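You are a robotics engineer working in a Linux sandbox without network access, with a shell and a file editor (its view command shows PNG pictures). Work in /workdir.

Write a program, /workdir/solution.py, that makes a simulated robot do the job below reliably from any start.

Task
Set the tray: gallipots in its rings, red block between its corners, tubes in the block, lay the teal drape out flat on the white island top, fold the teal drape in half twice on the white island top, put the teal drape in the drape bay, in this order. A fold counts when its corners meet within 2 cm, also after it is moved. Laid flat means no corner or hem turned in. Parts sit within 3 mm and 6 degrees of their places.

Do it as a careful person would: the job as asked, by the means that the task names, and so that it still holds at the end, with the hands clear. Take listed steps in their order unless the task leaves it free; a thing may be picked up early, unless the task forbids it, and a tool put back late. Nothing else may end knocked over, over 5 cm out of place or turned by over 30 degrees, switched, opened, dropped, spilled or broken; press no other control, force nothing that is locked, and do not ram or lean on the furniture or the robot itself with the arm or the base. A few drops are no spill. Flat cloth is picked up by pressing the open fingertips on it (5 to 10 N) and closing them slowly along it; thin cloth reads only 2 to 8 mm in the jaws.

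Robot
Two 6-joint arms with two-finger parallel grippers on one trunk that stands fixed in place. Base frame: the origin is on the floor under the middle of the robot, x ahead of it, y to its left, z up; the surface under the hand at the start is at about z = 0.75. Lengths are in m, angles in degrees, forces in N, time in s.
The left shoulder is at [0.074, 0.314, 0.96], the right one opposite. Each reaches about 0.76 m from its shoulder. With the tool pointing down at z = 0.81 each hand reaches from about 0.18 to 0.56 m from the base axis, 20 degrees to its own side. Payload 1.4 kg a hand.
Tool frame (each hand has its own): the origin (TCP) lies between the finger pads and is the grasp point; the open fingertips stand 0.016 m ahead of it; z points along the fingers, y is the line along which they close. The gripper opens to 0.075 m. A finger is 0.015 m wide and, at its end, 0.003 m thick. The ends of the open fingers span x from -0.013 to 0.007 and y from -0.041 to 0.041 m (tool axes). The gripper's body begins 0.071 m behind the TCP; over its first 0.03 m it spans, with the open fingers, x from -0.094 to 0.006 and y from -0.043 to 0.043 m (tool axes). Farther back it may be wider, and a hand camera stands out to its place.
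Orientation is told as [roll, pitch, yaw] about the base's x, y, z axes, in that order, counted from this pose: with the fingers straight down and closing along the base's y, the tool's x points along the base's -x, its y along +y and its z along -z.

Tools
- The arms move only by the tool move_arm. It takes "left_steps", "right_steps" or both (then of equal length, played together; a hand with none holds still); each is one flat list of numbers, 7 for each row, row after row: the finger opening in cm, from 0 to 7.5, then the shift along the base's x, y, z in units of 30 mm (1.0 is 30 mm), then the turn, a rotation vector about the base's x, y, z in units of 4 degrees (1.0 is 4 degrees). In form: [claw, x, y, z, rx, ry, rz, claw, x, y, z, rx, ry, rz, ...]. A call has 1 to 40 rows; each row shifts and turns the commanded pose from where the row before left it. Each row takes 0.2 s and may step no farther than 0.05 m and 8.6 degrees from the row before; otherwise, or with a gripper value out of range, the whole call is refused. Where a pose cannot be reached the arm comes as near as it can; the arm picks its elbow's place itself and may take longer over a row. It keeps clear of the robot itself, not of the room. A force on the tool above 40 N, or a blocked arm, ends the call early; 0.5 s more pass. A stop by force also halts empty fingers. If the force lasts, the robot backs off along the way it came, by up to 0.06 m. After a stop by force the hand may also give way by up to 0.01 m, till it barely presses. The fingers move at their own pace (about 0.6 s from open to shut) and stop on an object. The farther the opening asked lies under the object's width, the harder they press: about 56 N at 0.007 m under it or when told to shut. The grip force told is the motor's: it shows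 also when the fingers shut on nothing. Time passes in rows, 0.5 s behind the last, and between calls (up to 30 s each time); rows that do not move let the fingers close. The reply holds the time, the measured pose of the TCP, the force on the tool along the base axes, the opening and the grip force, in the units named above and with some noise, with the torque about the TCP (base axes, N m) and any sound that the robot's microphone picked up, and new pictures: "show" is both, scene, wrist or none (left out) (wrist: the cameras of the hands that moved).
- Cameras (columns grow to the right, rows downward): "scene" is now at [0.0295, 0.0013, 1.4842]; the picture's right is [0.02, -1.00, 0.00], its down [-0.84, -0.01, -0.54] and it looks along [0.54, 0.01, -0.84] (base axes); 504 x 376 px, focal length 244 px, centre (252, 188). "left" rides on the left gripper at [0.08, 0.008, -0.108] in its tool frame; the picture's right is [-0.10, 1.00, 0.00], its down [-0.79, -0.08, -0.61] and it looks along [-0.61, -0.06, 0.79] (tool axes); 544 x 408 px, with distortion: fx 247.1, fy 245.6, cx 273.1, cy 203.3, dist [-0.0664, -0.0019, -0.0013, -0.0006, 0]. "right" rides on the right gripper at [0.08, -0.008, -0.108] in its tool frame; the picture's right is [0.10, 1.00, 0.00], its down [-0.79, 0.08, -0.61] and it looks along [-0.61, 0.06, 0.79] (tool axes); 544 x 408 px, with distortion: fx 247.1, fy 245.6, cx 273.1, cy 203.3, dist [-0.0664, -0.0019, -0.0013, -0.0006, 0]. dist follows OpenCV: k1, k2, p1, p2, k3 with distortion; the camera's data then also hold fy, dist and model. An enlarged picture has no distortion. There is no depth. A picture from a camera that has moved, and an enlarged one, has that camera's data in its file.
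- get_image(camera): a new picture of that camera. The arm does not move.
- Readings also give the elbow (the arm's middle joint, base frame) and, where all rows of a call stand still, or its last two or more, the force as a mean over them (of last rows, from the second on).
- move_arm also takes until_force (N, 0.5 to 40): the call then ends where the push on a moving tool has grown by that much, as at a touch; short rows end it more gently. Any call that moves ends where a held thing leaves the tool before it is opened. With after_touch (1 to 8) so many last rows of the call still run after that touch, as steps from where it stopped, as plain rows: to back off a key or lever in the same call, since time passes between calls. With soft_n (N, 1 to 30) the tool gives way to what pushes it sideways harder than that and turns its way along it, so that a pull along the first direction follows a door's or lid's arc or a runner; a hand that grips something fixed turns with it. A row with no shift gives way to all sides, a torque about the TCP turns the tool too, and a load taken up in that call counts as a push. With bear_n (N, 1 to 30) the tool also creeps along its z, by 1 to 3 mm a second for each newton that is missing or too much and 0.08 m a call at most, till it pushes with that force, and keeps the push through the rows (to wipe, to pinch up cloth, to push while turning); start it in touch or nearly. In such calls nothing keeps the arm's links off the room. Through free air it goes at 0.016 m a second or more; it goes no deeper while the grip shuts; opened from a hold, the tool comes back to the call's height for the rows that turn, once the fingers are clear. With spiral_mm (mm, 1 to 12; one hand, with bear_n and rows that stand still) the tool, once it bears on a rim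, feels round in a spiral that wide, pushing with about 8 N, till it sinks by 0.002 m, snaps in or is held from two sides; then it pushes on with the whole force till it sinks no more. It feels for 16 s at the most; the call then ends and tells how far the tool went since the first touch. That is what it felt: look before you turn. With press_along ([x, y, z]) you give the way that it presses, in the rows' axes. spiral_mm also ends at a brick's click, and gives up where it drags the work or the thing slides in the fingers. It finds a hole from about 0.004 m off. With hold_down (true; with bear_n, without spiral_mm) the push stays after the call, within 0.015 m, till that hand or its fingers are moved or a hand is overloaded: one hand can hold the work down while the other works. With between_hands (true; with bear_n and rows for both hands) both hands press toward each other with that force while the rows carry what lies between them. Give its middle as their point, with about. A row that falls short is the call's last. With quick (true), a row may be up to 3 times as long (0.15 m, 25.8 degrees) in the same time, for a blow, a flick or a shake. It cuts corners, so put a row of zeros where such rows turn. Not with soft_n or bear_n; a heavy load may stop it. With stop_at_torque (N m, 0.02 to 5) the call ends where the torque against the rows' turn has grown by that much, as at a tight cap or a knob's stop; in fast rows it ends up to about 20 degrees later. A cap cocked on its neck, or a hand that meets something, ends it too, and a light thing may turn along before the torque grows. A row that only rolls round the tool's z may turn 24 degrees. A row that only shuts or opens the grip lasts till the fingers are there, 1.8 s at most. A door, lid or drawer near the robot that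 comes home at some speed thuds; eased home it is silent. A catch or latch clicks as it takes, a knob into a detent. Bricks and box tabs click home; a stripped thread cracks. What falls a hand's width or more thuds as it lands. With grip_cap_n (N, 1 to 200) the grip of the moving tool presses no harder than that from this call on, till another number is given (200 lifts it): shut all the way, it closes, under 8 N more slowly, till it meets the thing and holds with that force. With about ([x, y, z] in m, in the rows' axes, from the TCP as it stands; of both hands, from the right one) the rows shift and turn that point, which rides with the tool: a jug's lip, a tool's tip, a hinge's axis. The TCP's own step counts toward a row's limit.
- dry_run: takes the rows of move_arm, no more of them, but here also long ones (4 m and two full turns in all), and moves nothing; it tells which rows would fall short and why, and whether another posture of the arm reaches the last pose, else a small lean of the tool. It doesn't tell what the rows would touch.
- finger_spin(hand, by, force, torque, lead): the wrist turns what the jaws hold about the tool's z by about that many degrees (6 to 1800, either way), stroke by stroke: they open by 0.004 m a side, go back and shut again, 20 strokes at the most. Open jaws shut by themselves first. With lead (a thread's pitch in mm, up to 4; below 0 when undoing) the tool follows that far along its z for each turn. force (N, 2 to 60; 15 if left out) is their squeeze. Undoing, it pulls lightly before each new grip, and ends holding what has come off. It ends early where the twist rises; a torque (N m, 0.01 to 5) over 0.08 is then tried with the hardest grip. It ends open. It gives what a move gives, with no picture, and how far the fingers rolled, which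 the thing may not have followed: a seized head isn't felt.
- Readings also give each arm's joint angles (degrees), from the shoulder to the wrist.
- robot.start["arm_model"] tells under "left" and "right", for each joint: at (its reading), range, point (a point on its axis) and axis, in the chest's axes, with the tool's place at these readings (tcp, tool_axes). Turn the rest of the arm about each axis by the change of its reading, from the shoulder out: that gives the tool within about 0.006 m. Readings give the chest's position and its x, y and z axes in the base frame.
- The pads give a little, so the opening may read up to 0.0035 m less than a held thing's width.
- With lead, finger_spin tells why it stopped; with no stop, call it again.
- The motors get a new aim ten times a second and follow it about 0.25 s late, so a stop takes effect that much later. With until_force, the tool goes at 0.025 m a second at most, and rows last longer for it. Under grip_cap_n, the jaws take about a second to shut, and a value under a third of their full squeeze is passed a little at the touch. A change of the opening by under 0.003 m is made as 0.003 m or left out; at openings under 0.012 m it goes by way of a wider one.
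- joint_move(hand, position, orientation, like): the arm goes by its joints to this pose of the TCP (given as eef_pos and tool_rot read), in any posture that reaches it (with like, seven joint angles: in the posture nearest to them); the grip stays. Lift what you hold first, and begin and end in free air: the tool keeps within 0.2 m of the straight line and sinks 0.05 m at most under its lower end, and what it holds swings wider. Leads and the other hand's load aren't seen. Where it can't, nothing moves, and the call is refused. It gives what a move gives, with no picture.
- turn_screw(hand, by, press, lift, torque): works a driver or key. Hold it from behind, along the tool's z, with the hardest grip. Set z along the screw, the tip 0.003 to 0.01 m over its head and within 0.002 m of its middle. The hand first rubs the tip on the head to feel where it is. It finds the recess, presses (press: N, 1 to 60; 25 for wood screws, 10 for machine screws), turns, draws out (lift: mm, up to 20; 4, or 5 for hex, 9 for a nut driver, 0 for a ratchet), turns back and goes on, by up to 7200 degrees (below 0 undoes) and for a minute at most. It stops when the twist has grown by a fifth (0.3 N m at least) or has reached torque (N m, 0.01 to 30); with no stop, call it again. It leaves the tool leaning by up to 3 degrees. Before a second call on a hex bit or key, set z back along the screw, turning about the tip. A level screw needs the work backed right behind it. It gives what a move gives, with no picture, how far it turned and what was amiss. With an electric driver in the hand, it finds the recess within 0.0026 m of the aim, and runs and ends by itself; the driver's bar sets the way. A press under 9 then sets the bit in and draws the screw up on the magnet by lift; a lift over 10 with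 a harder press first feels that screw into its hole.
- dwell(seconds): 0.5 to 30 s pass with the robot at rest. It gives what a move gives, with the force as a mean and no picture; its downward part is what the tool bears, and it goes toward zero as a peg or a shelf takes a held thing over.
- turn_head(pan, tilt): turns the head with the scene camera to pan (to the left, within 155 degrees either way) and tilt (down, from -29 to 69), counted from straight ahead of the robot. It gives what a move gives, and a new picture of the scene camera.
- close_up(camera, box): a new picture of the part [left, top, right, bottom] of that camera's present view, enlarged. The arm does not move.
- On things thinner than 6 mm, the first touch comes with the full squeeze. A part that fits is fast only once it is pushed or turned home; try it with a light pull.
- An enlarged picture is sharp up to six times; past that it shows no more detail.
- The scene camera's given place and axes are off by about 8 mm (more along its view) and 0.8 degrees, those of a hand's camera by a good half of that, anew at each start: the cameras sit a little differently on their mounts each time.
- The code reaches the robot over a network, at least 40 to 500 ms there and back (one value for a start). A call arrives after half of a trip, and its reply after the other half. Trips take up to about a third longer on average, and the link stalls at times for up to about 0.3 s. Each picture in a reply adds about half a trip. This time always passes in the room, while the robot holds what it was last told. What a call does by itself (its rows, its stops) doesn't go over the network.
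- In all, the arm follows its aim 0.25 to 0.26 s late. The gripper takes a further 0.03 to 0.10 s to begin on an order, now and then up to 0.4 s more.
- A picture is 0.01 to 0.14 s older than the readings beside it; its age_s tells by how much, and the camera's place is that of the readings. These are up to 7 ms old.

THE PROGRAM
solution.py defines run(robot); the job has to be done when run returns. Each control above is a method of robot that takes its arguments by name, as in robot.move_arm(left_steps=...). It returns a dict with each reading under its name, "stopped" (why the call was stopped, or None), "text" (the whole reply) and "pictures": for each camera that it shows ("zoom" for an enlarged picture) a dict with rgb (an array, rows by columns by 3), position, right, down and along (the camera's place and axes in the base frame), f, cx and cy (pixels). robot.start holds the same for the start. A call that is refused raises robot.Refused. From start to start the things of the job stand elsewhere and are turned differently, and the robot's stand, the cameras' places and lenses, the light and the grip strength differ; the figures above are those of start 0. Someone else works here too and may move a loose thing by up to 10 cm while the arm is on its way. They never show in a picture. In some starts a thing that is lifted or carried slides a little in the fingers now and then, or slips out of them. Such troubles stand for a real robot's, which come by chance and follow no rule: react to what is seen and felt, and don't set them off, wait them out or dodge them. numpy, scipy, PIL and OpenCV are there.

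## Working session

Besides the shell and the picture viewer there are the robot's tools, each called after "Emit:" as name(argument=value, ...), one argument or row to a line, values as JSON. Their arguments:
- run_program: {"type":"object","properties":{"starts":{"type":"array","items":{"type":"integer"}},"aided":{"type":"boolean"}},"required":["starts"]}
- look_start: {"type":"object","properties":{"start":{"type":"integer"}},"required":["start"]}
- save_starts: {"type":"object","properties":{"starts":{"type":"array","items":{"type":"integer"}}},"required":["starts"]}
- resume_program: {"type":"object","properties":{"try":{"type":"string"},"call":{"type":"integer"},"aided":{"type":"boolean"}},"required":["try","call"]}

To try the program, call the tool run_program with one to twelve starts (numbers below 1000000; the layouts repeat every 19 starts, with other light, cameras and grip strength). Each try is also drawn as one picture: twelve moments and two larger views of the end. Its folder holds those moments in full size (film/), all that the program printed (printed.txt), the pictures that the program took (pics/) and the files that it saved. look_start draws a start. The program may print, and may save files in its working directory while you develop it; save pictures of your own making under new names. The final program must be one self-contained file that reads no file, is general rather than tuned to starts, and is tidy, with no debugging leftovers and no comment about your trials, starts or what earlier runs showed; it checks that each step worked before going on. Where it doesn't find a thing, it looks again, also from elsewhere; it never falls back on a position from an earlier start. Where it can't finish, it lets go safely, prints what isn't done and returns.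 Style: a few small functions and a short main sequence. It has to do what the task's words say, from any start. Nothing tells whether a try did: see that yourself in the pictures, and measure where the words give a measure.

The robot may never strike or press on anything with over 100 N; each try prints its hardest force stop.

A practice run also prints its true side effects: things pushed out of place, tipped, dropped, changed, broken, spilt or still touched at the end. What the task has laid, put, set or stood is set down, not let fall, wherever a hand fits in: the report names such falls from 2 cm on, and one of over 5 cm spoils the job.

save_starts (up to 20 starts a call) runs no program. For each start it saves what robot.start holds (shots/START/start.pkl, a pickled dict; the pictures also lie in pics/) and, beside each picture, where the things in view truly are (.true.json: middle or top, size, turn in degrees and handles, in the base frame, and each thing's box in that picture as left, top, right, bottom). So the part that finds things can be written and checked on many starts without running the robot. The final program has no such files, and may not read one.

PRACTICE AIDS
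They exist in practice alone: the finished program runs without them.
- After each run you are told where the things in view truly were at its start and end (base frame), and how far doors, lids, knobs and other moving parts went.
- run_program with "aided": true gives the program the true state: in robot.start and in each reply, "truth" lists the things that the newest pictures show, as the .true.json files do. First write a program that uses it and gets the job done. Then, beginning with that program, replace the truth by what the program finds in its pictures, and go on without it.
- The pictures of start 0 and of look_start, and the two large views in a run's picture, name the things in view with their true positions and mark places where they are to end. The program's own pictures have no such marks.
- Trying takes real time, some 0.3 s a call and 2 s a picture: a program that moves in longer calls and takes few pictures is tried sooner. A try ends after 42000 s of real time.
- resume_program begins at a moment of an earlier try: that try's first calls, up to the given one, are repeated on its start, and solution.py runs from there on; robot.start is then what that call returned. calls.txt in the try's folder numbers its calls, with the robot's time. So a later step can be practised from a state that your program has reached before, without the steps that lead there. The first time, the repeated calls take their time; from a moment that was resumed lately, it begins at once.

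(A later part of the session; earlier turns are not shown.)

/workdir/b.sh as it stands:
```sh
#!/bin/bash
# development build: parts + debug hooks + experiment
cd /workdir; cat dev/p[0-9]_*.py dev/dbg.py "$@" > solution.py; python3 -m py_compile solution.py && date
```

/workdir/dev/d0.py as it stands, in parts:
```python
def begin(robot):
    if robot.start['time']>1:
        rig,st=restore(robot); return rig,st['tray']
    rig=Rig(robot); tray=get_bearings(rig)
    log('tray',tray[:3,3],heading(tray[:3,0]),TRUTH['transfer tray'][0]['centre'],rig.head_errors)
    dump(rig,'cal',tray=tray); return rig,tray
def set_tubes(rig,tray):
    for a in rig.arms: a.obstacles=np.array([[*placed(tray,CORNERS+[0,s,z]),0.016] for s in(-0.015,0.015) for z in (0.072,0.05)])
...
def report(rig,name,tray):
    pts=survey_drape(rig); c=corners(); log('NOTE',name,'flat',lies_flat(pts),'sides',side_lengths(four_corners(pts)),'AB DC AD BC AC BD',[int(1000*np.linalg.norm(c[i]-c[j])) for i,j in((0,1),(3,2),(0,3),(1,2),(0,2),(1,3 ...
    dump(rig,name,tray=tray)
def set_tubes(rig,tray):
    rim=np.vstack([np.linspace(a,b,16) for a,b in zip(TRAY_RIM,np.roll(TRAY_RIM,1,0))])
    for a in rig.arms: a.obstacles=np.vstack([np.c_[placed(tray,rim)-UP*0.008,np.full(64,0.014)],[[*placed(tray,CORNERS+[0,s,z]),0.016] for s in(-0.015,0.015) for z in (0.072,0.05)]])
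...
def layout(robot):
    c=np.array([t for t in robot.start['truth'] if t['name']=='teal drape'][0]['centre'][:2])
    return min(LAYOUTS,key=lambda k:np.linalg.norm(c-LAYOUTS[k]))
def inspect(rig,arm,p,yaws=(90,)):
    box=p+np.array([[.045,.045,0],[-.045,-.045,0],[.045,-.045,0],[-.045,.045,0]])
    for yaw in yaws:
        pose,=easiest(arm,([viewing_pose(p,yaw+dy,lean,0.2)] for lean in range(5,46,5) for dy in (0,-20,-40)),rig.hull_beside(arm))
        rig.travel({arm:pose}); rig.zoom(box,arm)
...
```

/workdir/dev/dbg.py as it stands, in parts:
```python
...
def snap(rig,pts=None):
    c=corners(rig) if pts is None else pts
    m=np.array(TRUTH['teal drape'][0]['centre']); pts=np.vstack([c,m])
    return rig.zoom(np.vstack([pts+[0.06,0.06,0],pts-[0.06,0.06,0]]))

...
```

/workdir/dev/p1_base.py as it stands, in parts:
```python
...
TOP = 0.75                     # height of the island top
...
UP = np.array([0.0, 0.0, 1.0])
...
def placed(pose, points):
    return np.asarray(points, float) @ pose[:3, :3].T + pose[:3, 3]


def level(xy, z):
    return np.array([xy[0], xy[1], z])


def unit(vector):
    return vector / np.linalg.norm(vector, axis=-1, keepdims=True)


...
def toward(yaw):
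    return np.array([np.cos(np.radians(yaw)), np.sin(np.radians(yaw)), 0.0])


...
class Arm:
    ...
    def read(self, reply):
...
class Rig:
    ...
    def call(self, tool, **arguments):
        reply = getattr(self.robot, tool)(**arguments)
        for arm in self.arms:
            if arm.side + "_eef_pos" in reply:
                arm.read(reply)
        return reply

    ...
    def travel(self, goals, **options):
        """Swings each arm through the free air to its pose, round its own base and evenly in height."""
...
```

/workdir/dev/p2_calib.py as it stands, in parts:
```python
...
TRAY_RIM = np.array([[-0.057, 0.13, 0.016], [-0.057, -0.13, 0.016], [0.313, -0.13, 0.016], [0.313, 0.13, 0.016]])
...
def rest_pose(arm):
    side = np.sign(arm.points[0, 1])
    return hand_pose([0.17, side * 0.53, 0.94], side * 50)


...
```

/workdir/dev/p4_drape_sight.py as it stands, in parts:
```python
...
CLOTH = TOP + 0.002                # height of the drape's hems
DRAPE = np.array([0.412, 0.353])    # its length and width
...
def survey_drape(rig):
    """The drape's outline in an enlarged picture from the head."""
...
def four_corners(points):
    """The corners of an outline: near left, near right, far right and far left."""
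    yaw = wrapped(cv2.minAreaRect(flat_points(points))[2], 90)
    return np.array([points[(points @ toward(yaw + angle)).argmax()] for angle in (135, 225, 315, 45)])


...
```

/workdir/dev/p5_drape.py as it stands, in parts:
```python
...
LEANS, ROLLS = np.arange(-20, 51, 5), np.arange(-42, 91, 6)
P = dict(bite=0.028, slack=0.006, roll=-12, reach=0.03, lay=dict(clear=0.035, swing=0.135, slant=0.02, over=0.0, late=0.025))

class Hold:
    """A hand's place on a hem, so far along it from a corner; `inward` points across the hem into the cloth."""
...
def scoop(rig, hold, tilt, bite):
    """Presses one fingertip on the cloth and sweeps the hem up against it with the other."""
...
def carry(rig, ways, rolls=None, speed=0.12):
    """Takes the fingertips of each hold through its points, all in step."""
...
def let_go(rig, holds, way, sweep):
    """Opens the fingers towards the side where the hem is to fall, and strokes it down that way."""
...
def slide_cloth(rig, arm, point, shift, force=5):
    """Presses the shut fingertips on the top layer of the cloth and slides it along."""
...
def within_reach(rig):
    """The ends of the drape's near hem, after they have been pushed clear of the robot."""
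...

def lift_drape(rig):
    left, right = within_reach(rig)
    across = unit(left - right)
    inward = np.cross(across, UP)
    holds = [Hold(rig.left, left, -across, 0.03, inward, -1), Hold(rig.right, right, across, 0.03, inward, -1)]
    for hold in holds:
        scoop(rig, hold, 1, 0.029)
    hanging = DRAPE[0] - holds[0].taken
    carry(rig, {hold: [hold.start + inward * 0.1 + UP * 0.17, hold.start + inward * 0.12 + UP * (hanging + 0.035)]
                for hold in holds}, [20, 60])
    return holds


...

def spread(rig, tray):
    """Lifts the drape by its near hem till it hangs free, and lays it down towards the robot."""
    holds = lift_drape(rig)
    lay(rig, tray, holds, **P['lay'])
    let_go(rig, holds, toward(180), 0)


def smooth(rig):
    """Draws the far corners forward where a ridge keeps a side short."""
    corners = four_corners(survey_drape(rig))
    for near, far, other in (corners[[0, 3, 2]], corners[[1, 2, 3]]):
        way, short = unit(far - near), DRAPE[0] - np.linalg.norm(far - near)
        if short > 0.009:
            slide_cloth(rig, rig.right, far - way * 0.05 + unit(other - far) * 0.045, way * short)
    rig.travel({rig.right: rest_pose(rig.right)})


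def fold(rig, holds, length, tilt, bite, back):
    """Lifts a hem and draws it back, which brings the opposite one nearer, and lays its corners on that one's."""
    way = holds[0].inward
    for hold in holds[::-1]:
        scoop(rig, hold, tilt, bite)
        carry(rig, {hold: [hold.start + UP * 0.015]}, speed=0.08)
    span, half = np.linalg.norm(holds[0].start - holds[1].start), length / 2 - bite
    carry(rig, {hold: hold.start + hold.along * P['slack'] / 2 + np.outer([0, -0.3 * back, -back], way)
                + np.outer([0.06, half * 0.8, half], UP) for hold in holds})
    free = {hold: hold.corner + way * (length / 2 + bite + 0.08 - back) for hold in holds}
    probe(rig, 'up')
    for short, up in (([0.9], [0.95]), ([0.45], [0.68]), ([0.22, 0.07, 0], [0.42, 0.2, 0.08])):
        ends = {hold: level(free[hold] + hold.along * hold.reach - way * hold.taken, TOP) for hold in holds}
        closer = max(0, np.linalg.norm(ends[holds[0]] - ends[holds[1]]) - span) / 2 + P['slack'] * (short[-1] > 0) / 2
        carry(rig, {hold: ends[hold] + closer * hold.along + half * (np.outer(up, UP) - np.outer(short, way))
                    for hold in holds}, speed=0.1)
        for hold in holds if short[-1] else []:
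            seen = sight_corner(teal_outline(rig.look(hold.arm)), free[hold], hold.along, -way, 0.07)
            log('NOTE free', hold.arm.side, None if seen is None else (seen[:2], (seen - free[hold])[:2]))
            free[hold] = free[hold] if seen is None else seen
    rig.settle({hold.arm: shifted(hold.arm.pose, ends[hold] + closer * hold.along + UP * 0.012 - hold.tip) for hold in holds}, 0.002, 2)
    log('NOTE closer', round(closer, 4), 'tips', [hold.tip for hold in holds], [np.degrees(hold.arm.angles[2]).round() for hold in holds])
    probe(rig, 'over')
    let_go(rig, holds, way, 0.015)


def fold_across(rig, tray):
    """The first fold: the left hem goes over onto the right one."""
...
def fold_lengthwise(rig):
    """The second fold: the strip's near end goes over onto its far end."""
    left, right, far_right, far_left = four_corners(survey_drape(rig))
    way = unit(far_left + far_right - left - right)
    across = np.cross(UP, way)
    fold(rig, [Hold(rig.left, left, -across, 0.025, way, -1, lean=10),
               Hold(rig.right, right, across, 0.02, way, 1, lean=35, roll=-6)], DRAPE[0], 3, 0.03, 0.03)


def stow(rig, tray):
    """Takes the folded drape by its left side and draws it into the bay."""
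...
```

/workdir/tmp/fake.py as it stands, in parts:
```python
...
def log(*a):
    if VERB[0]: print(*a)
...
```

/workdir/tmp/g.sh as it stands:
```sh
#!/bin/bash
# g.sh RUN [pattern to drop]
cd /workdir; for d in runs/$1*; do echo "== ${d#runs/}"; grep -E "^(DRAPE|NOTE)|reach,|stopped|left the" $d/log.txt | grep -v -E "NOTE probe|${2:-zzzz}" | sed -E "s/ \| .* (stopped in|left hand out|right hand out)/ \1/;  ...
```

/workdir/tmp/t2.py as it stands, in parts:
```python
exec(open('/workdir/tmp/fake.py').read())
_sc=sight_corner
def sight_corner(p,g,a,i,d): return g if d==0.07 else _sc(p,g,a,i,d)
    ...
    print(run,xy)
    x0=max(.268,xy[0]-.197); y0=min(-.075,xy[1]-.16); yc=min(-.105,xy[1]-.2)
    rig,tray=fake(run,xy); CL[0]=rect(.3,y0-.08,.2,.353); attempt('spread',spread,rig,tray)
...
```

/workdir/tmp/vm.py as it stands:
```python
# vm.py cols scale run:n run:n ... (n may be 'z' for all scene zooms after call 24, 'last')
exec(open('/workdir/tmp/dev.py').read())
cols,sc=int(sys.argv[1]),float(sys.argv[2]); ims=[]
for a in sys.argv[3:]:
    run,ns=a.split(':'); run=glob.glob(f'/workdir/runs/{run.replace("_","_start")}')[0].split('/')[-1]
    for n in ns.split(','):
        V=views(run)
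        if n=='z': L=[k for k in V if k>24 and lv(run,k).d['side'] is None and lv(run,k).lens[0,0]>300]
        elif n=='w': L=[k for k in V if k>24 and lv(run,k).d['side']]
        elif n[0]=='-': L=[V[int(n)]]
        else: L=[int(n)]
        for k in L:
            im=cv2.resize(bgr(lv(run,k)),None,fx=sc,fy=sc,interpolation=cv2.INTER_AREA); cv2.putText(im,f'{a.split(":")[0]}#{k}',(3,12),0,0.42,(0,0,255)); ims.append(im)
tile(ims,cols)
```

View /workdir/tmp/m.png

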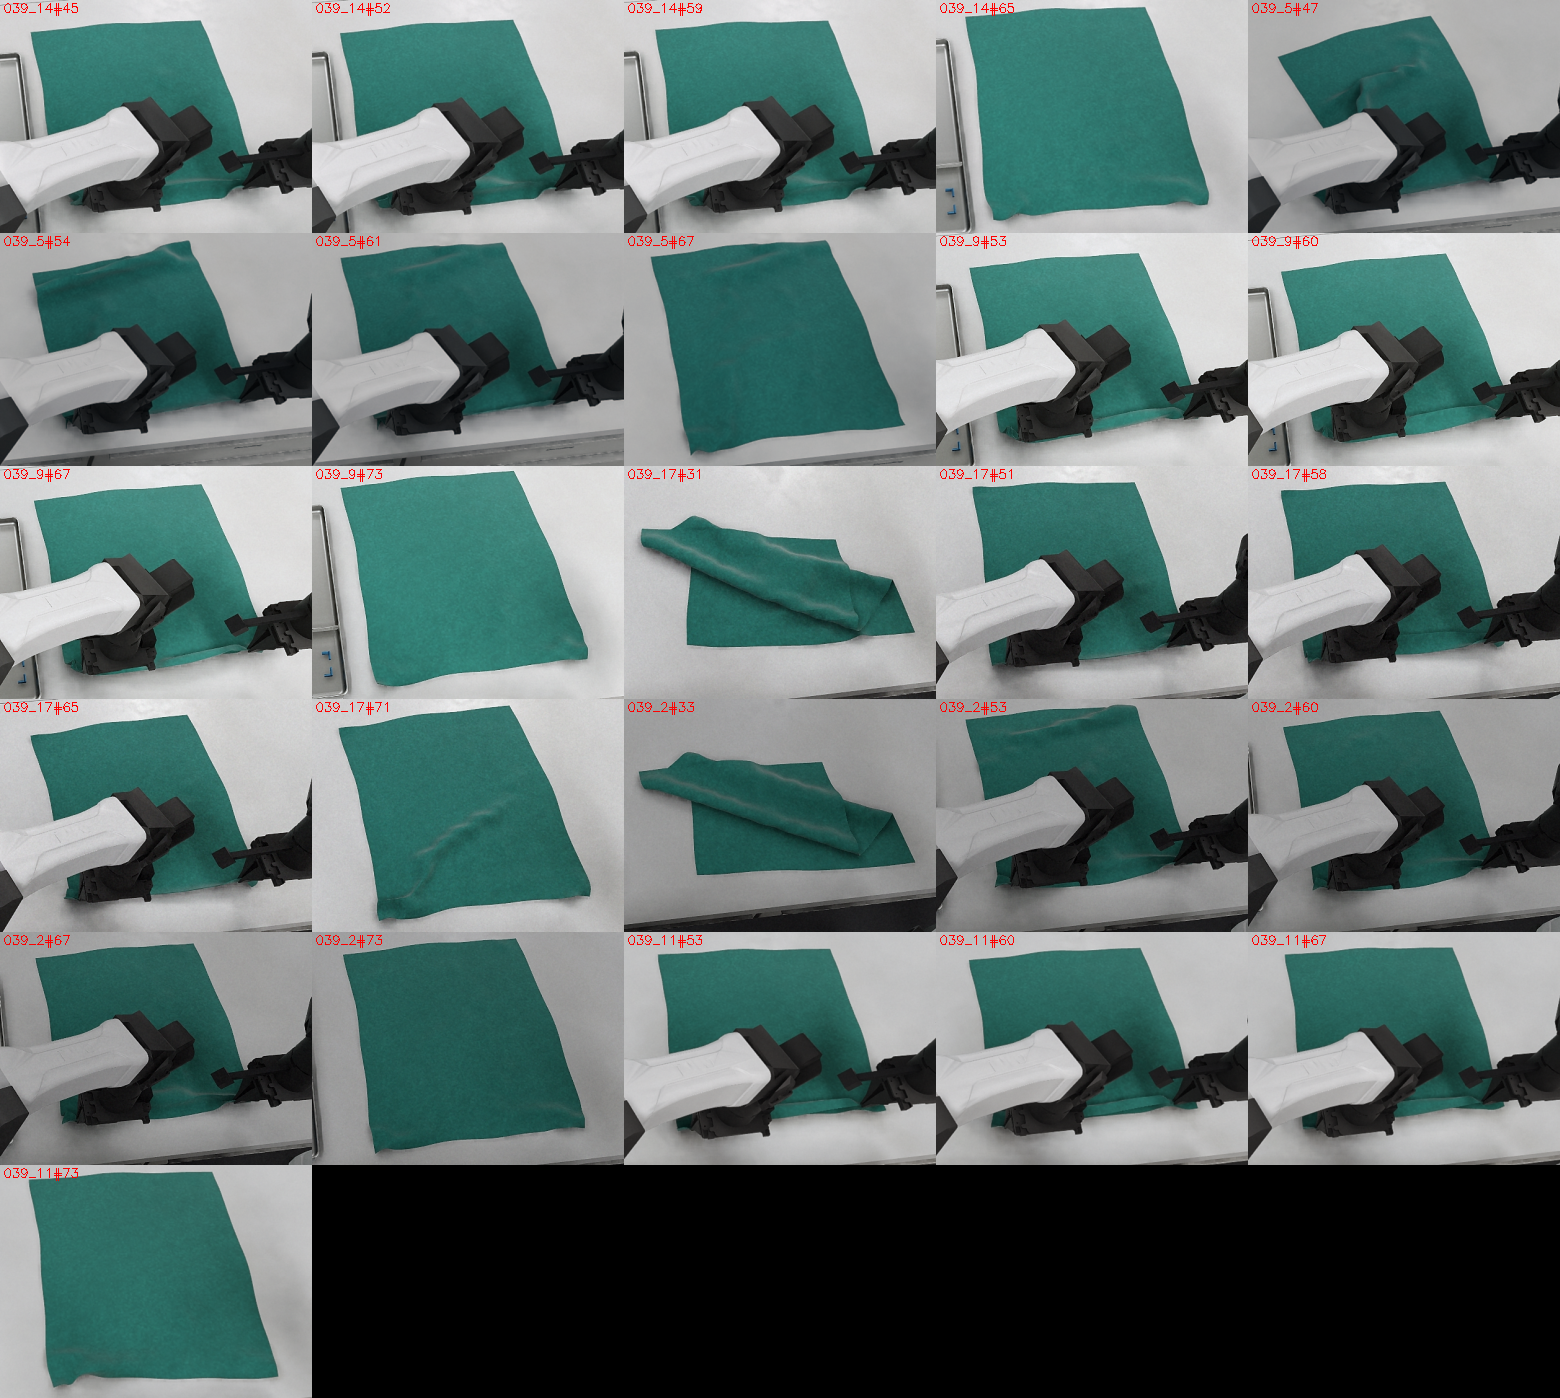

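```bash
cd /workdir
python3 - <<'E'
s=open('dev/p5_drape.py').read()
old=s[s.index('def lift_drape'):s.index('def fold(')]
new='''def spread(rig, tray):
    """Lifts the drape by its near hem till it hangs free, swings it out and lays it down towards the robot."""
    left, right = within_reach(rig)
    across = unit(left - right)
    inward = np.cross(across, UP)
    holds = [Hold(rig.left, left, -across, 0.03, inward, -1), Hold(rig.right, right, across, 0.03, inward, -1)]
    for hold in holds:
        scoop(rig, hold, 1, 0.029)
    high = DRAPE[0] - holds[0].taken + 0.035
    carry(rig, {hold: [hold.start + inward * 0.1 + UP * 0.17, hold.start + inward * 0.12 + UP * high] for hold in holds},
          [20, 60])
    rim = placed(tray, TRAY_RIM).min(0)
    corner = level([max(0.262, rim[0] - 0.017), min(-0.085, rim[1] - 0.04)], TOP)
    span, run = np.linalg.norm(holds[0].start - holds[1].start), 0.625 - corner[0]
    for hold in holds:
        hold.inward, hold.lean = toward(0), 0
    ends = {hold: corner + [hold.taken, -holds[0].reach - aside, 0] for hold, aside in zip(holds, (0, span))}
    carry(rig, {hold: [end + [run - 0.135, 0, high]] for hold, end in ends.items()}, [75])
    rig.call("dwell", seconds=1.5)
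    path = np.array([[run, 0, high], [run - 0.02, 0, run - 0.02], [0.2, 0, 0.225], [0.03, 0, 0.065]])
    carry(rig, {hold: end + path for hold, end in ends.items()}, [75, 70, 45, 10], speed=0.23)
    carry(rig, {hold: end + [[0, 0, 0.025], [0, 0, 0.008]] for hold, end in ends.items()}, speed=0.08)
    let_go(rig, holds, toward(180), 0)


def smooth(rig):
    """Draws the far corners forward where a ridge keeps a side short."""
    corners = four_corners(survey_drape(rig))
    for near, far, other in (corners[[0, 3, 2]], corners[[1, 2, 3]]):
        way, short = unit(far - near), DRAPE[0] - np.linalg.norm(far - near)
        if short > 0.014:
            slide_cloth(rig, rig.right, far - way * 0.06 + unit(other - far) * 0.045, way * (short - 0.006))
    rig.travel({rig.right: rest_pose(rig.right)})


'''
s=s.replace(old,new)
s=s.replace("P = dict(bite=0.028, slack=0.006, roll=-12, reach=0.03, lay=dict(clear=0.035, swing=0.135, slant=0.02, over=0.0, late=0.025))","P = dict(bite=0.028, slack=0.006, reach=0.03, land=0.008, bite2=0.032, reach2=0.03, sweep=0.015)")
s=s.replace("way * hold.taken, TOP)","way * (hold.taken + P['land']), TOP)")
s=s.replace("let_go(rig, holds, way, 0.015)","let_go(rig, holds, way, P['sweep'])")
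s=s.replace("""Hold(rig.left, left, -across, 0.025, way, -1, lean=10),
               Hold(rig.right, right, across, 0.02, way, 1, lean=35, roll=-6)], DRAPE[0], 3, 0.03, 0.03)""","""Hold(rig.left, left, -across, 0.03, way, -1, lean=10),
               Hold(rig.right, right, across, P['reach2'], way, 1, lean=35, roll=-6)], DRAPE[0], 3, P['bite2'], 0.03)""")
open('dev/p5_drape.py','w').write(s)
E
cat > dev/e18.py <<'E'
def run(robot):
    k=layout(robot)
    P.update({0:dict(),3:dict(),4:dict(),13:dict(sweep=0),15:dict(sweep=0),10:dict(sweep=0)}.get(k,{})); log('NOTE',P)
    rig,tray=begin(robot); set_tubes(rig,tray)
    try:
        spread(rig,tray); report(rig,'laid',tray)
        smooth(rig); report(rig,'flat',tray)
        fold_across(rig,tray); report(rig,'fold1',tray)
        c=corners()
        for i in (1,2): inspect(rig,rig.right,level(c[i],CLOTH))
        rig.travel({rig.right:rest_pose(rig.right)})
        fold_lengthwise(rig); report(rig,'fold2',tray)
        c=corners(); inspect(rig,rig.right,level(c[2],CLOTH)); rig.travel({rig.right:rest_pose(rig.right)})
        stow(rig,tray); report(rig,'bay',tray)
    except Failed as e:
        import traceback; log('NOTE FAILED',e,[fr.name for fr in traceback.extract_tb(e.__traceback__)]); snap(rig)
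E
sed -i 's/^_sc=sight_corner/Fake.call=lambda s,*a,**k: None\n_sc=sight_corner/; s/max(.268,xy\[0\]-.197); y0=min(-.075,xy\[1\]-.16)/max(.262,xy[0]-.202); y0=min(-.085,xy[1]-.17)/' tmp/t2.py; python3 tmp/t2.py; ./b.sh dev/d0.py dev/e18.py
```

```text
036_start14 (0.428, 0.08)
   left J3 37 carry<spread<attempt
  spread ok 2s
  smooth ok 0s
   right stand -0.001 obstacle 0.178 slide_cloth<attempt
  nudge ok 0s
  nudge ok 0s
  fold1 ok 1s
  fold2 ok 2s
  stow ok 1s
036_start5 (0.478, 0.13)
   left J3 33 carry<spread<attempt
  spread ok 2s
  smooth ok 0s
  nudge ok 0s
  nudge ok 0s
   clearance 0.027 scoop<fold<fold_across<attempt
  fold1 ok 1s
  fold2 ok 2s
  stow ok 1s
036_start17 (0.428, 0.23)
   left J3 32 carry<spread<attempt
  spread ok 2s
  smooth ok 0s
  nudge ok 0s
  nudge ok 0s
  fold1 ok 1s
  fold2 ok 1s
   left J3 37 scoop<stow<attempt
  stow ok 1s
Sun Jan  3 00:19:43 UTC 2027
```

Emit:
run_program(
  starts=[0,3,4,13,15,10],
  aided=true,
)

```text
start 0: the program ran to its end; ended at 146 s after 74 calls; force stops 0; side effects: none; picture: runs/040_start0/film.png
truly, at the start (base frame, m): steel gallipot middle [0.287, 0.375, 0.765], turned -32.0 degrees; steel gallipot middle [0.36, 0.375, 0.765], turned -90.0 degrees; red tube block middle [0.425, 0.362, 0.764], turned -100.0 degrees; flushing tube middle [0.519, 0.37, 0.794], turned -107.0 degrees; flushing tube middle [0.561, 0.357, 0.794], turned -107.0 degrees; teal drape middle [0.434, -0.245, 0.756], its own corners [[0.354, -0.088, 0.751], [0.28, -0.433, 0.751], [0.496, -0.38, 0.751], [0.569, -0.05, 0.751]], 48% lying open; white island top top [0.475, -0.165, 0.75], turned -90.0 degrees; drape bay top [0.486, 0.18, 0.754], turned -90.0 degrees; transfer tray middle [0.428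, 0.18, 0.76], turned -90.0 degrees; island labels drawer middle [0.36, 0.115, 0.617], slid to 0.0 (shut 0.0, open 0.361); white tube stand middle [0.54, 0.363, 0.763], turned -107.0 degrees
truly, at the end (base frame, m): steel gallipot middle [0.287, 0.375, 0.765], turned -32.0 degrees; steel gallipot middle [0.36, 0.375, 0.765], turned -90.0 degrees; red tube block middle [0.425, 0.362, 0.764], turned -100.0 degrees; flushing tube middle [0.519, 0.37, 0.794], turned -107.0 degrees; flushing tube middle [0.561, 0.357, 0.794], turned -107.0 degrees; teal drape middle [0.48, -0.247, 0.751], its own corners [[0.258, -0.08, 0.751], [0.283, -0.43, 0.751], [0.695, -0.406, 0.751], [0.666, -0.059, 0.751]], 99% lying open; white island top top [0.475, -0.165, 0.75], turned -90.0 degrees; drape bay top [0.486, 0.18, 0.754], turned -90.0 degrees; island fourth cable flap middle [0.808, -0.013, 0.742], turned to -0.0 degrees (shut 0.0, open 95.0); transfer tray middle [0.428, 0.18, 0.76], turned -90.0 degrees; island labels drawer middle [0.36, 0.115, 0.617], slid to 0.0 (shut 0.0, open 0.361); white tube stand middle [0.54, 0.363, 0.763], turned -107.0 degrees
truly, parts that move: island labels drawer slides from 0 (shut) to 361 (open) mm: 0 at the start, 0 to 0 on the way, 0 at the end; island denuding drawer slides from 0 (shut) to 361 (open) mm: 0 at the start, 0 to 0 on the way, 0 at the end; yellow carry incubator lid turns from 0 (shut) to 95 (open) degrees: -0 at the start, -0 to -0 on the way, -0 at the end; island tissue drawer slides from 0 (shut) to 361 (open) mm: 0 at the start, 0 to 0 on the way, 0 at the end; island blocks drawer slides from 0 (shut) to 361 (open) mm: 0 at the start, 0 to 0 on the way, 0 at the end; island fourth cable flap turns from 0 (shut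) to 95 (open) degrees: -0 at the start, -0 to -0 on the way, -0 at the end

start 3: the program ran to its end; ended at 256 s after 120 calls; force stops 0; side effects: none; picture: runs/040_start3/film.png
truly, at the start (base frame, m): steel gallipot middle [0.314, 0.423, 0.765], turned 122.0 degrees; steel gallipot middle [0.399, 0.449, 0.765], turned -63.0 degrees; red tube block middle [0.531, 0.421, 0.764], turned -99.0 degrees; flushing tube middle [0.629, 0.447, 0.794], turned -86.0 degrees; flushing tube middle [0.673, 0.45, 0.794], turned -86.0 degrees; teal drape middle [0.429, -0.178, 0.756], its own corners [[0.363, -0.015, 0.751], [0.259, -0.352, 0.751], [0.479, -0.318, 0.751], [0.58, 0.004, 0.751]], 47% lying open; white island top top [0.525, -0.115, 0.75], turned -90.0 degrees; drape bay top [0.536, 0.23, 0.754], turned -90.0 degrees; transfer tray middle [0.478, 0.23, 0.76], turned -90.0 degrees; island labels drawer middle [0.41, 0.165, 0.617], slid to 0.0 (shut 0.0, open 0.361)
truly, at the end (base frame, m): steel gallipot middle [0.314, 0.423, 0.765], turned 122.0 degrees; steel gallipot middle [0.399, 0.449, 0.765], turned -63.0 degrees; red tube block middle [0.531, 0.421, 0.764], turned -99.0 degrees; flushing tube middle [0.629, 0.447, 0.794], turned -86.0 degrees; flushing tube middle [0.673, 0.45, 0.794], turned -86.0 degrees; teal drape middle [0.488, -0.201, 0.754], its own corners [[0.283, -0.233, 0.753], [0.278, -0.291, 0.753], [0.692, -0.276, 0.751], [0.68, -0.21, 0.767]], 50% lying open; white island top top [0.525, -0.115, 0.75], turned -90.0 degrees; drape bay top [0.536, 0.23, 0.754], turned -90.0 degrees; island denuding drawer middle [0.41, -0.445, 0.617], slid to 0.0 (shut 0.0, open 0.361); transfer tray middle [0.478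, 0.23, 0.76], turned -90.0 degrees
truly, parts that move: island labels drawer slides from 0 (shut) to 361 (open) mm: 0 at the start, 0 to 0 on the way, 0 at the end; yellow carry incubator lid turns from 0 (shut) to 95 (open) degrees: -0 at the start, -0 to -0 on the way, -0 at the end; island denuding drawer slides from 0 (shut) to 361 (open) mm: 0 at the start, 0 to 0 on the way, 0 at the end; island tissue drawer slides from 0 (shut) to 361 (open) mm: 0 at the start, 0 to 0 on the way, 0 at the end; island blocks drawer slides from 0 (shut) to 361 (open) mm: 0 at the start, 0 to 0 on the way, 0 at the end; yellow carry incubator latch turns from 0 (shut) to 90 (open) degrees: 0 at the start, 0 to 0 on the way, 0 at the end; yellow carry incubator power switch turns from -11 (shut) to 11 (open) degrees: -11 at the start, -11 to -11 on the way, -11 at the end; island third cable flap turns from 0 (shut) to 95 (open) degrees: -0 at the start, -0 to -0 on the way, -0 at the end

start 4: the program ran to its end; ended at 114 s after 67 calls; force stops 0; side effects: none; picture: runs/040_start4/film.png
truly, at the start (base frame, m): steel gallipot middle [0.306, 0.308, 0.765], turned -158.0 degrees; steel gallipot middle [0.438, 0.328, 0.765], turned -105.0 degrees; red tube block middle [0.497, 0.331, 0.764], turned -91.0 degrees; flushing tube middle [0.553, 0.345, 0.794], turned -90.0 degrees; flushing tube middle [0.597, 0.345, 0.794], turned -90.0 degrees; teal drape middle [0.443, -0.259, 0.756], its own corners [[0.305, -0.148, 0.751], [0.378, -0.493, 0.751], [0.554, -0.357, 0.751], [0.486, -0.026, 0.751]], 47% lying open; white island top top [0.525, -0.215, 0.75], turned -90.0 degrees; drape bay top [0.536, 0.13, 0.754], turned -90.0 degrees;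 transfer tray middle [0.478, 0.13, 0.76], turned -90.0 degrees; island labels drawer middle [0.41, 0.065, 0.617], slid to 0.0 (shut 0.0, open 0.361); white tube stand middle [0.575, 0.345, 0.763], turned -90.0 degrees
truly, at the end (base frame, m): steel gallipot middle [0.306, 0.308, 0.765], turned -158.0 degrees; steel gallipot middle [0.438, 0.328, 0.765], turned -105.0 degrees; red tube block middle [0.497, 0.331, 0.764], turned -91.0 degrees; flushing tube middle [0.553, 0.345, 0.794], turned -90.0 degrees; flushing tube middle [0.597, 0.345, 0.794], turned -90.0 degrees; teal drape middle [0.484, -0.255, 0.751], its own corners [[0.274, -0.082, 0.751], [0.284, -0.417, 0.751], [0.689, -0.429, 0.751], [0.683, -0.073, 0.751]], 98% lying open; white island top top [0.525, -0.215, 0.75], turned -90.0 degrees; drape bay top [0.536, 0.13, 0.754], turned -90.0 degrees; transfer tray middle [0.478, 0.13, 0.76], turned -90.0 degrees; island fourth cable flap middle [0.858, -0.062, 0.742], turned to -0.0 degrees (shut 0.0, open 95.0); island labels drawer middle [0.41, 0.065, 0.617], slid to 0.0 (shut 0.0, open 0.361); white tube stand middle [0.575, 0.345, 0.763], turned -90.0 degrees
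truly, parts that move: island labels drawer slides from 0 (shut) to 361 (open) mm: 0 at the start, 0 to 0 on the way, 0 at the end; island denuding drawer slides from 0 (shut) to 361 (open) mm: 0 at the start, 0 to 0 on the way, 0 at the end; island tissue drawer slides from 0 (shut) to 361 (open) mm: 0 at the start, 0 to 0 on the way, 0 at the end; island blocks drawer slides from 0 (shut) to 361 (open) mm: 0 at the start, 0 to 0 on the way, 0 at the end; island fourth cable flap turns from 0 (shut) to 95 (open) degrees: -0 at the start, -0 to -0 on the way, -0 at the end

start 13: the program ran to its end; ended at 161 s after 78 calls; force stops 0; side effects: none; picture: runs/040_start13/film.png
truly, at the start (base frame, m): steel gallipot middle [0.247, 0.454, 0.765], turned 100.0 degrees; steel gallipot middle [0.361, 0.408, 0.765], turned -108.0 degrees; red tube block middle [0.432, 0.428, 0.764], turned -86.0 degrees; flushing tube middle [0.516, 0.416, 0.794], turned -62.0 degrees; flushing tube middle [0.555, 0.437, 0.794], turned -62.0 degrees; teal drape middle [0.36, -0.146, 0.756], its own corners [[0.237, -0.018, 0.751], [0.267, -0.37, 0.751], [0.458, -0.257, 0.751], [0.432, 0.08, 0.751]], 47% lying open; white island top top [0.475, -0.115, 0.75], turned -90.0 degrees; drape bay top [0.486, 0.23, 0.754], turned -90.0 degrees; transfer tray middle [0.428, 0.23, 0.76], turned -90.0 degrees; island labels drawer middle [0.36, 0.165, 0.617], slid to 0.0 (shut 0.0, open 0.361); white tube stand middle [0.535, 0.427, 0.763], turned -62.0 degrees
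truly, at the end (base frame, m): steel gallipot middle [0.247, 0.454, 0.765], turned 100.0 degrees; steel gallipot middle [0.361, 0.408, 0.765], turned -108.0 degrees; red tube block middle [0.432, 0.428, 0.764], turned -86.0 degrees; flushing tube middle [0.516, 0.416, 0.794], turned -62.0 degrees; flushing tube middle [0.555, 0.437, 0.794], turned -62.0 degrees; teal drape middle [0.483, -0.251, 0.751], its own corners [[0.281, -0.063, 0.755], [0.27, -0.407, 0.751], [0.678, -0.435, 0.751], [0.688, -0.081, 0.751]], 99% lying open; white island top top [0.475, -0.115, 0.75], turned -90.0 degrees; drape bay top [0.486, 0.23, 0.754], turned -90.0 degrees; island fourth cable flap middle [0.808, 0.037, 0.742], turned to -0.0 degrees (shut 0.0, open 95.0); transfer tray middle [0.428, 0.23, 0.76], turned -90.0 degrees; island labels drawer middle [0.36, 0.165, 0.617], slid to 0.0 (shut 0.0, open 0.361); white tube stand middle [0.535, 0.427, 0.763], turned -62.0 degrees
truly, parts that move: island labels drawer slides from 0 (shut) to 361 (open) mm: 0 at the start, 0 to 0 on the way, 0 at the end; island denuding drawer slides from 0 (shut) to 361 (open) mm: 0 at the start, 0 to 0 on the way, 0 at the end; yellow carry incubator lid turns from 0 (shut) to 95 (open) degrees: -0 at the start, -0 to -0 on the way, -0 at the end; yellow carry incubator latch turns from 0 (shut) to 90 (open) degrees: 0 at the start, 0 to 0 on the way, 0 at the end; island tissue drawer slides from 0 (shut) to 361 (open) mm: 0 at the start, 0 to 0 on the way, 0 at the end; island blocks drawer slides from 0 (shut) to 361 (open) mm: 0 at the start, 0 to 0 on the way, 0 at the end; island fourth cable flap turns from 0 (shut) to 95 (open) degrees: -0 at the start, -0 to -0 on the way, -0 at the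 end; island third cable flap turns from 0 (shut) to 95 (open) degrees: -0 at the start, -0 to -0 on the way, -0 at the end

start 15: the program ran to its end; ended at 215 s after 104 calls; force stops 0; side effects: none; picture: runs/040_start15/film.png
truly, at the start (base frame, m): steel gallipot middle [0.284, 0.257, 0.765], turned -91.0 degrees; steel gallipot middle [0.36, 0.287, 0.765], turned 32.0 degrees; red tube block middle [0.437, 0.266, 0.764], turned -104.0 degrees; flushing tube middle [0.498, 0.283, 0.794], turned -99.0 degrees; flushing tube middle [0.542, 0.276, 0.794], turned -99.0 degrees; teal drape middle [0.414, -0.339, 0.756], its own corners [[0.265, -0.245, 0.751], [0.379, -0.579, 0.751], [0.537, -0.422, 0.751], [0.43, -0.102, 0.751]], 48% lying open; white island top top [0.475, -0.265, 0.75], turned -90.0 degrees; drape bay top [0.486, 0.08, 0.754], turned -90.0 degrees; transfer tray middle [0.428, 0.08, 0.76], turned -90.0 degrees; island labels drawer middle [0.36, 0.015, 0.617], slid to 0.0 (shut 0.0, open 0.361); white tube stand middle [0.52, 0.279, 0.763], turned -99.0 degrees
truly, at the end (base frame, m): steel gallipot middle [0.284, 0.257, 0.765], turned -91.0 degrees; steel gallipot middle [0.36, 0.287, 0.765], turned 32.0 degrees; red tube block middle [0.437, 0.266, 0.764], turned -104.0 degrees; flushing tube middle [0.498, 0.283, 0.794], turned -99.0 degrees; flushing tube middle [0.542, 0.276, 0.794], turned -99.0 degrees; teal drape middle [0.49, -0.202, 0.754], its own corners [[0.301, -0.232, 0.781], [0.285, -0.284, 0.751], [0.692, -0.282, 0.751], [0.682, -0.228, 0.773]], 49% lying open; white island top top [0.475, -0.265, 0.75], turned -90.0 degrees; drape bay top [0.486, 0.08, 0.754], turned -90.0 degrees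; island labels drawer middle [0.36, 0.015, 0.617], slid to 0.0 (shut 0.0, open 0.361); transfer tray middle [0.428, 0.08, 0.76], turned -90.0 degrees; island denuding drawer middle [0.36, -0.595, 0.617], slid to 0.0 (shut 0.0, open 0.361); white tube stand middle [0.52, 0.279, 0.763], turned -99.0 degrees
truly, parts that move: island labels drawer slides from 0 (shut) to 361 (open) mm: 0 at the start, 0 to 0 on the way, 0 at the end; island denuding drawer slides from 0 (shut) to 361 (open) mm: 0 at the start, 0 to 0 on the way, 0 at the end; island blocks drawer slides from 0 (shut) to 361 (open) mm: 0 at the start, 0 to 0 on the way, 0 at the end; island fourth cable flap turns from 0 (shut) to 95 (open) degrees: -0 at the start, -0 to -0 on the way, -0 at the end; island third cable flap turns from 0 (shut) to 95 (open) degrees: -0 at the start, -0 to -0 on the way, -0 at the end

start 10: the program ran to its end; ended at 122 s after 67 calls; force stops 0; side effects: none; picture: runs/040_start10/film.png
truly, at the start (base frame, m): steel gallipot middle [0.323, 0.312, 0.765], turned 144.0 degrees; steel gallipot middle [0.421, 0.3, 0.765], turned -82.0 degrees; red tube block middle [0.497, 0.337, 0.764], turned -100.0 degrees; flushing tube middle [0.571, 0.342, 0.794], turned -99.0 degrees; flushing tube middle [0.615, 0.335, 0.794], turned -99.0 degrees; teal drape middle [0.485, -0.261, 0.756], its own corners [[0.338, -0.164, 0.751], [0.444, -0.501, 0.751], [0.605, -0.347, 0.751], [0.507, -0.026, 0.751]], 47% lying open; white island top top [0.525, -0.215, 0.75], turned -90.0 degrees; drape bay top [0.536, 0.13, 0.754], turned -90.0 degrees; transfer tray middle [0.478, 0.13, 0.76], turned -90.0 degrees; island labels drawer middle [0.41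, 0.065, 0.617], slid to 0.0 (shut 0.0, open 0.361); white tube stand middle [0.593, 0.339, 0.763], turned -99.0 degrees
truly, at the end (base frame, m): steel gallipot middle [0.323, 0.312, 0.765], turned 144.0 degrees; steel gallipot middle [0.421, 0.3, 0.765], turned -82.0 degrees; red tube block middle [0.497, 0.337, 0.764], turned -100.0 degrees; flushing tube middle [0.571, 0.342, 0.794], turned -99.0 degrees; flushing tube middle [0.615, 0.335, 0.794], turned -99.0 degrees; teal drape middle [0.485, -0.253, 0.752], its own corners [[0.278, -0.076, 0.751], [0.287, -0.416, 0.751], [0.69, -0.421, 0.751], [0.683, -0.072, 0.751]], 97% lying open; white island top top [0.525, -0.215, 0.75], turned -90.0 degrees; drape bay top [0.536, 0.13, 0.754], turned -90.0 degrees; island fourth cable flap middle [0.858, -0.062, 0.742], turned to -0.0 degrees (shut 0.0, open 95.0); transfer tray middle [0.478, 0.13, 0.76], turned -90.0 degrees; island labels drawer middle [0.41, 0.065, 0.617], slid to 0.0 (shut 0.0, open 0.361); white tube stand middle [0.593, 0.339, 0.763], turned -99.0 degrees
truly, parts that move: island labels drawer slides from 0 (shut) to 361 (open) mm: 0 at the start, 0 to 0 on the way, 0 at the end; island denuding drawer slides from 0 (shut) to 361 (open) mm: 0 at the start, 0 to 0 on the way, 0 at the end; island tissue drawer slides from 0 (shut) to 361 (open) mm: 0 at the start, 0 to 0 on the way, 0 at the end; island blocks drawer slides from 0 (shut) to 361 (open) mm: 0 at the start, 0 to 0 on the way, 0 at the end; island fourth cable flap turns from 0 (shut) to 95 (open) degrees: -0 at the start, -0 to -0 on the way, -0 at the end
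```

```bash
cd /workdir; tmp/g.sh 040 "NOTE (slide|\{)|laid flat" | grep -v "^press.* lean 0"; python3 tmp/vm.py 5 0.62 040_3:z 040_15:z 040_0:z 040_13:-2
```

```text
== 040_start0
press left -.0087 lean 15 off .0011 J3 52
press left -.0014 lean 15 off -.0015 J3 54
scoop left .0027 taken .0275 reach .0308
scoop right .002 taken .026 reach .0292
DRAPE 252 -85 751 283 -430 751 695 -396 751 611 -54 751 .776 .9 
DRAPE 258 -80 751 283 -430 751 695 -406 751 666 -59 751 .761 .99 
flat flat True sides .3493 .4088 .3468 .4081 AB DC AD BC AC BD 350 348 408 412 545 533 
FAILED the drape's hem was not where it had been seen 'run' 'fold_across' 'fold' 'scoop' 'look_at_hem' 
DRAPE 258 -80 751 283 -430 751 695 -406 751 666 -59 751 .761 .99 
== 040_start10
press left -.0088 lean 30 off -.0008 J3 58
press left -.0002 lean 25 off -.0013 J3 47
scoop left .0026 taken .0277 reach .0325
scoop right .0029 taken .0274 reach .03
DRAPE 278 -76 751 287 -416 751 690 -421 751 683 -72 751 .765 .97 
flat flat False sides .3385 .4006 .3453 .4047 AB DC AD BC AC BD 340 349 405 403 537 524 
FAILED the drape's hem was not where it had been seen 'run' 'fold_across' 'fold' 'scoop' 'look_at_hem' 
DRAPE 278 -76 751 287 -416 751 690 -421 751 683 -72 751 .765 .97 
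== 040_start13
scoop left .0022 taken .028 reach .0298
scoop right .0026 taken .0269 reach .0292
DRAPE 270 -75 758 272 -412 751 676 -417 751 630 -70 751 .783 .88 
DRAPE 281 -63 755 270 -407 751 678 -435 751 688 -81 751 .76 .99 
flat flat True sides .3435 .4076 .3511 .4068 AB DC AD BC AC BD 344 354 407 408 544 530 
FAILED the drape's hem was not where it had been seen 'run' 'fold_across' 'fold' 'scoop' 'look_at_hem' 
DRAPE 281 -63 755 270 -407 751 678 -435 751 688 -81 751 .76 .99 
== 040_start15
press left .0009 lean 35 off -.0013 J3 56
scoop left .0027 taken .0277 reach .0299
scoop right .0023 taken .027 reach .03
DRAPE 275 -88 763 274 -424 751 682 -445 751 687 -88 755 .763 .98 
flat flat True sides .3345 .4064 .3535 .4116 AB DC AD BC AC BD 336 357 412 408 541 532 
press right -.0012 lean 40 off -.0001 J3 52
scoop right .002 taken .0279 reach .0267
scoop left .002 taken .0279 reach .0287
DRAPE 290 -24 892 283 -275 751 692 -283 751 676 -42 899 .911 .75 
free left .2768 -.2801 -.0013 .0067 
free right .685 -.2854 .0015 .0116 
free left .2741 -.28 -.0027 .0002 
free right .6818 -.284 -.0032 .0014 
closer .001 tips .3051 -.2453 .7625 .6537 -.2473 .763 53.0 76.0 
DRAPE 299 -265 767 285 -287 751 692 -282 751 678 -245 768 .777 .49 
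DRAPE 301 -232 781 285 -284 751 692 -282 751 682 -228 773 .781 .49 
fold1 flat False sides .1538 .4065 .1647 .4294 AB DC AD BC AC BD 62 59 381 407 395 401 
DRAPE 301 -232 781 285 -284 751 692 -282 751 682 -228 773 .781 .49 
FAILED a place is out of the right arm's reach 'run' 'inspect' 'easiest' 
DRAPE 301 -232 781 285 -284 751 692 -282 751 682 -228 773 .781 .49 
== 040_start3
scoop left .0019 taken .0253 reach .03
scoop right .0021 taken .0276 reach .0293
DRAPE 280 -85 751 274 -431 751 669 -456 751 689 -99 751 .766 .99 
DRAPE 282 -91 751 275 -439 754 684 -455 751 693 -98 751 .762 .99 
flat flat True sides .3431 .405 .3529 .4065 AB DC AD BC AC BD 348 357 411 409 542 539 
press right -.0049 lean 35 off -.0049 J3 46
press right .0001 lean 35 off -.001 J3 51
scoop right .0021 taken .027 reach .0332
scoop left .0023 taken .03 reach .029
DRAPE 297 -24 901 283 -272 751 691 -280 751 672 -37 908 .914 .75 
free left .2707 -.279 -.0055 -.0024 
free right .6711 -.2739 .0019 .0136 
free left .2679 -.2781 -.0028 .0009 
free right .667 -.2708 -.0041 .0031 
closer .003 tips .2985 -.2378 .76 .6287 -.2358 .7608 56.0 76.0 
DRAPE 286 -229 759 280 -285 751 693 -275 751 674 -238 777 .784 .49 
DRAPE 283 -233 753 278 -291 753 692 -276 751 680 -210 767 .779 .5 
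fold1 flat False sides .1601 .4101 .1614 .4243 AB DC AD BC AC BD 58 68 397 414 411 410 
DRAPE 283 -233 753 278 -291 753 692 -276 751 680 -210 767 .779 .5 
FAILED a place is out of the right arm's reach 'run' 'inspect' 'easiest' 
DRAPE 283 -233 753 278 -291 753 692 -276 751 680 -210 767 .779 .5 
== 040_start4
press left -.0081 lean 20 off -.0016 J3 51
press left -.0009 lean 20 off -.0017 J3 55
scoop left .0023 taken .0273 reach .0284
scoop right .0021 taken .029 reach .0325
DRAPE 274 -82 751 284 -417 751 689 -429 751 683 -73 751 .761 .98 
flat flat True sides .333 .4015 .3519 .408 AB DC AD BC AC BD 335 356 409 405 540 526 
FAILED the drape's hem was not where it had been seen 'run' 'fold_across' 'fold' 'scoop' 'look_at_hem' 
DRAPE 274 -82 751 284 -417 751 689 -429 751 683 -73 751 .761 .98 
```

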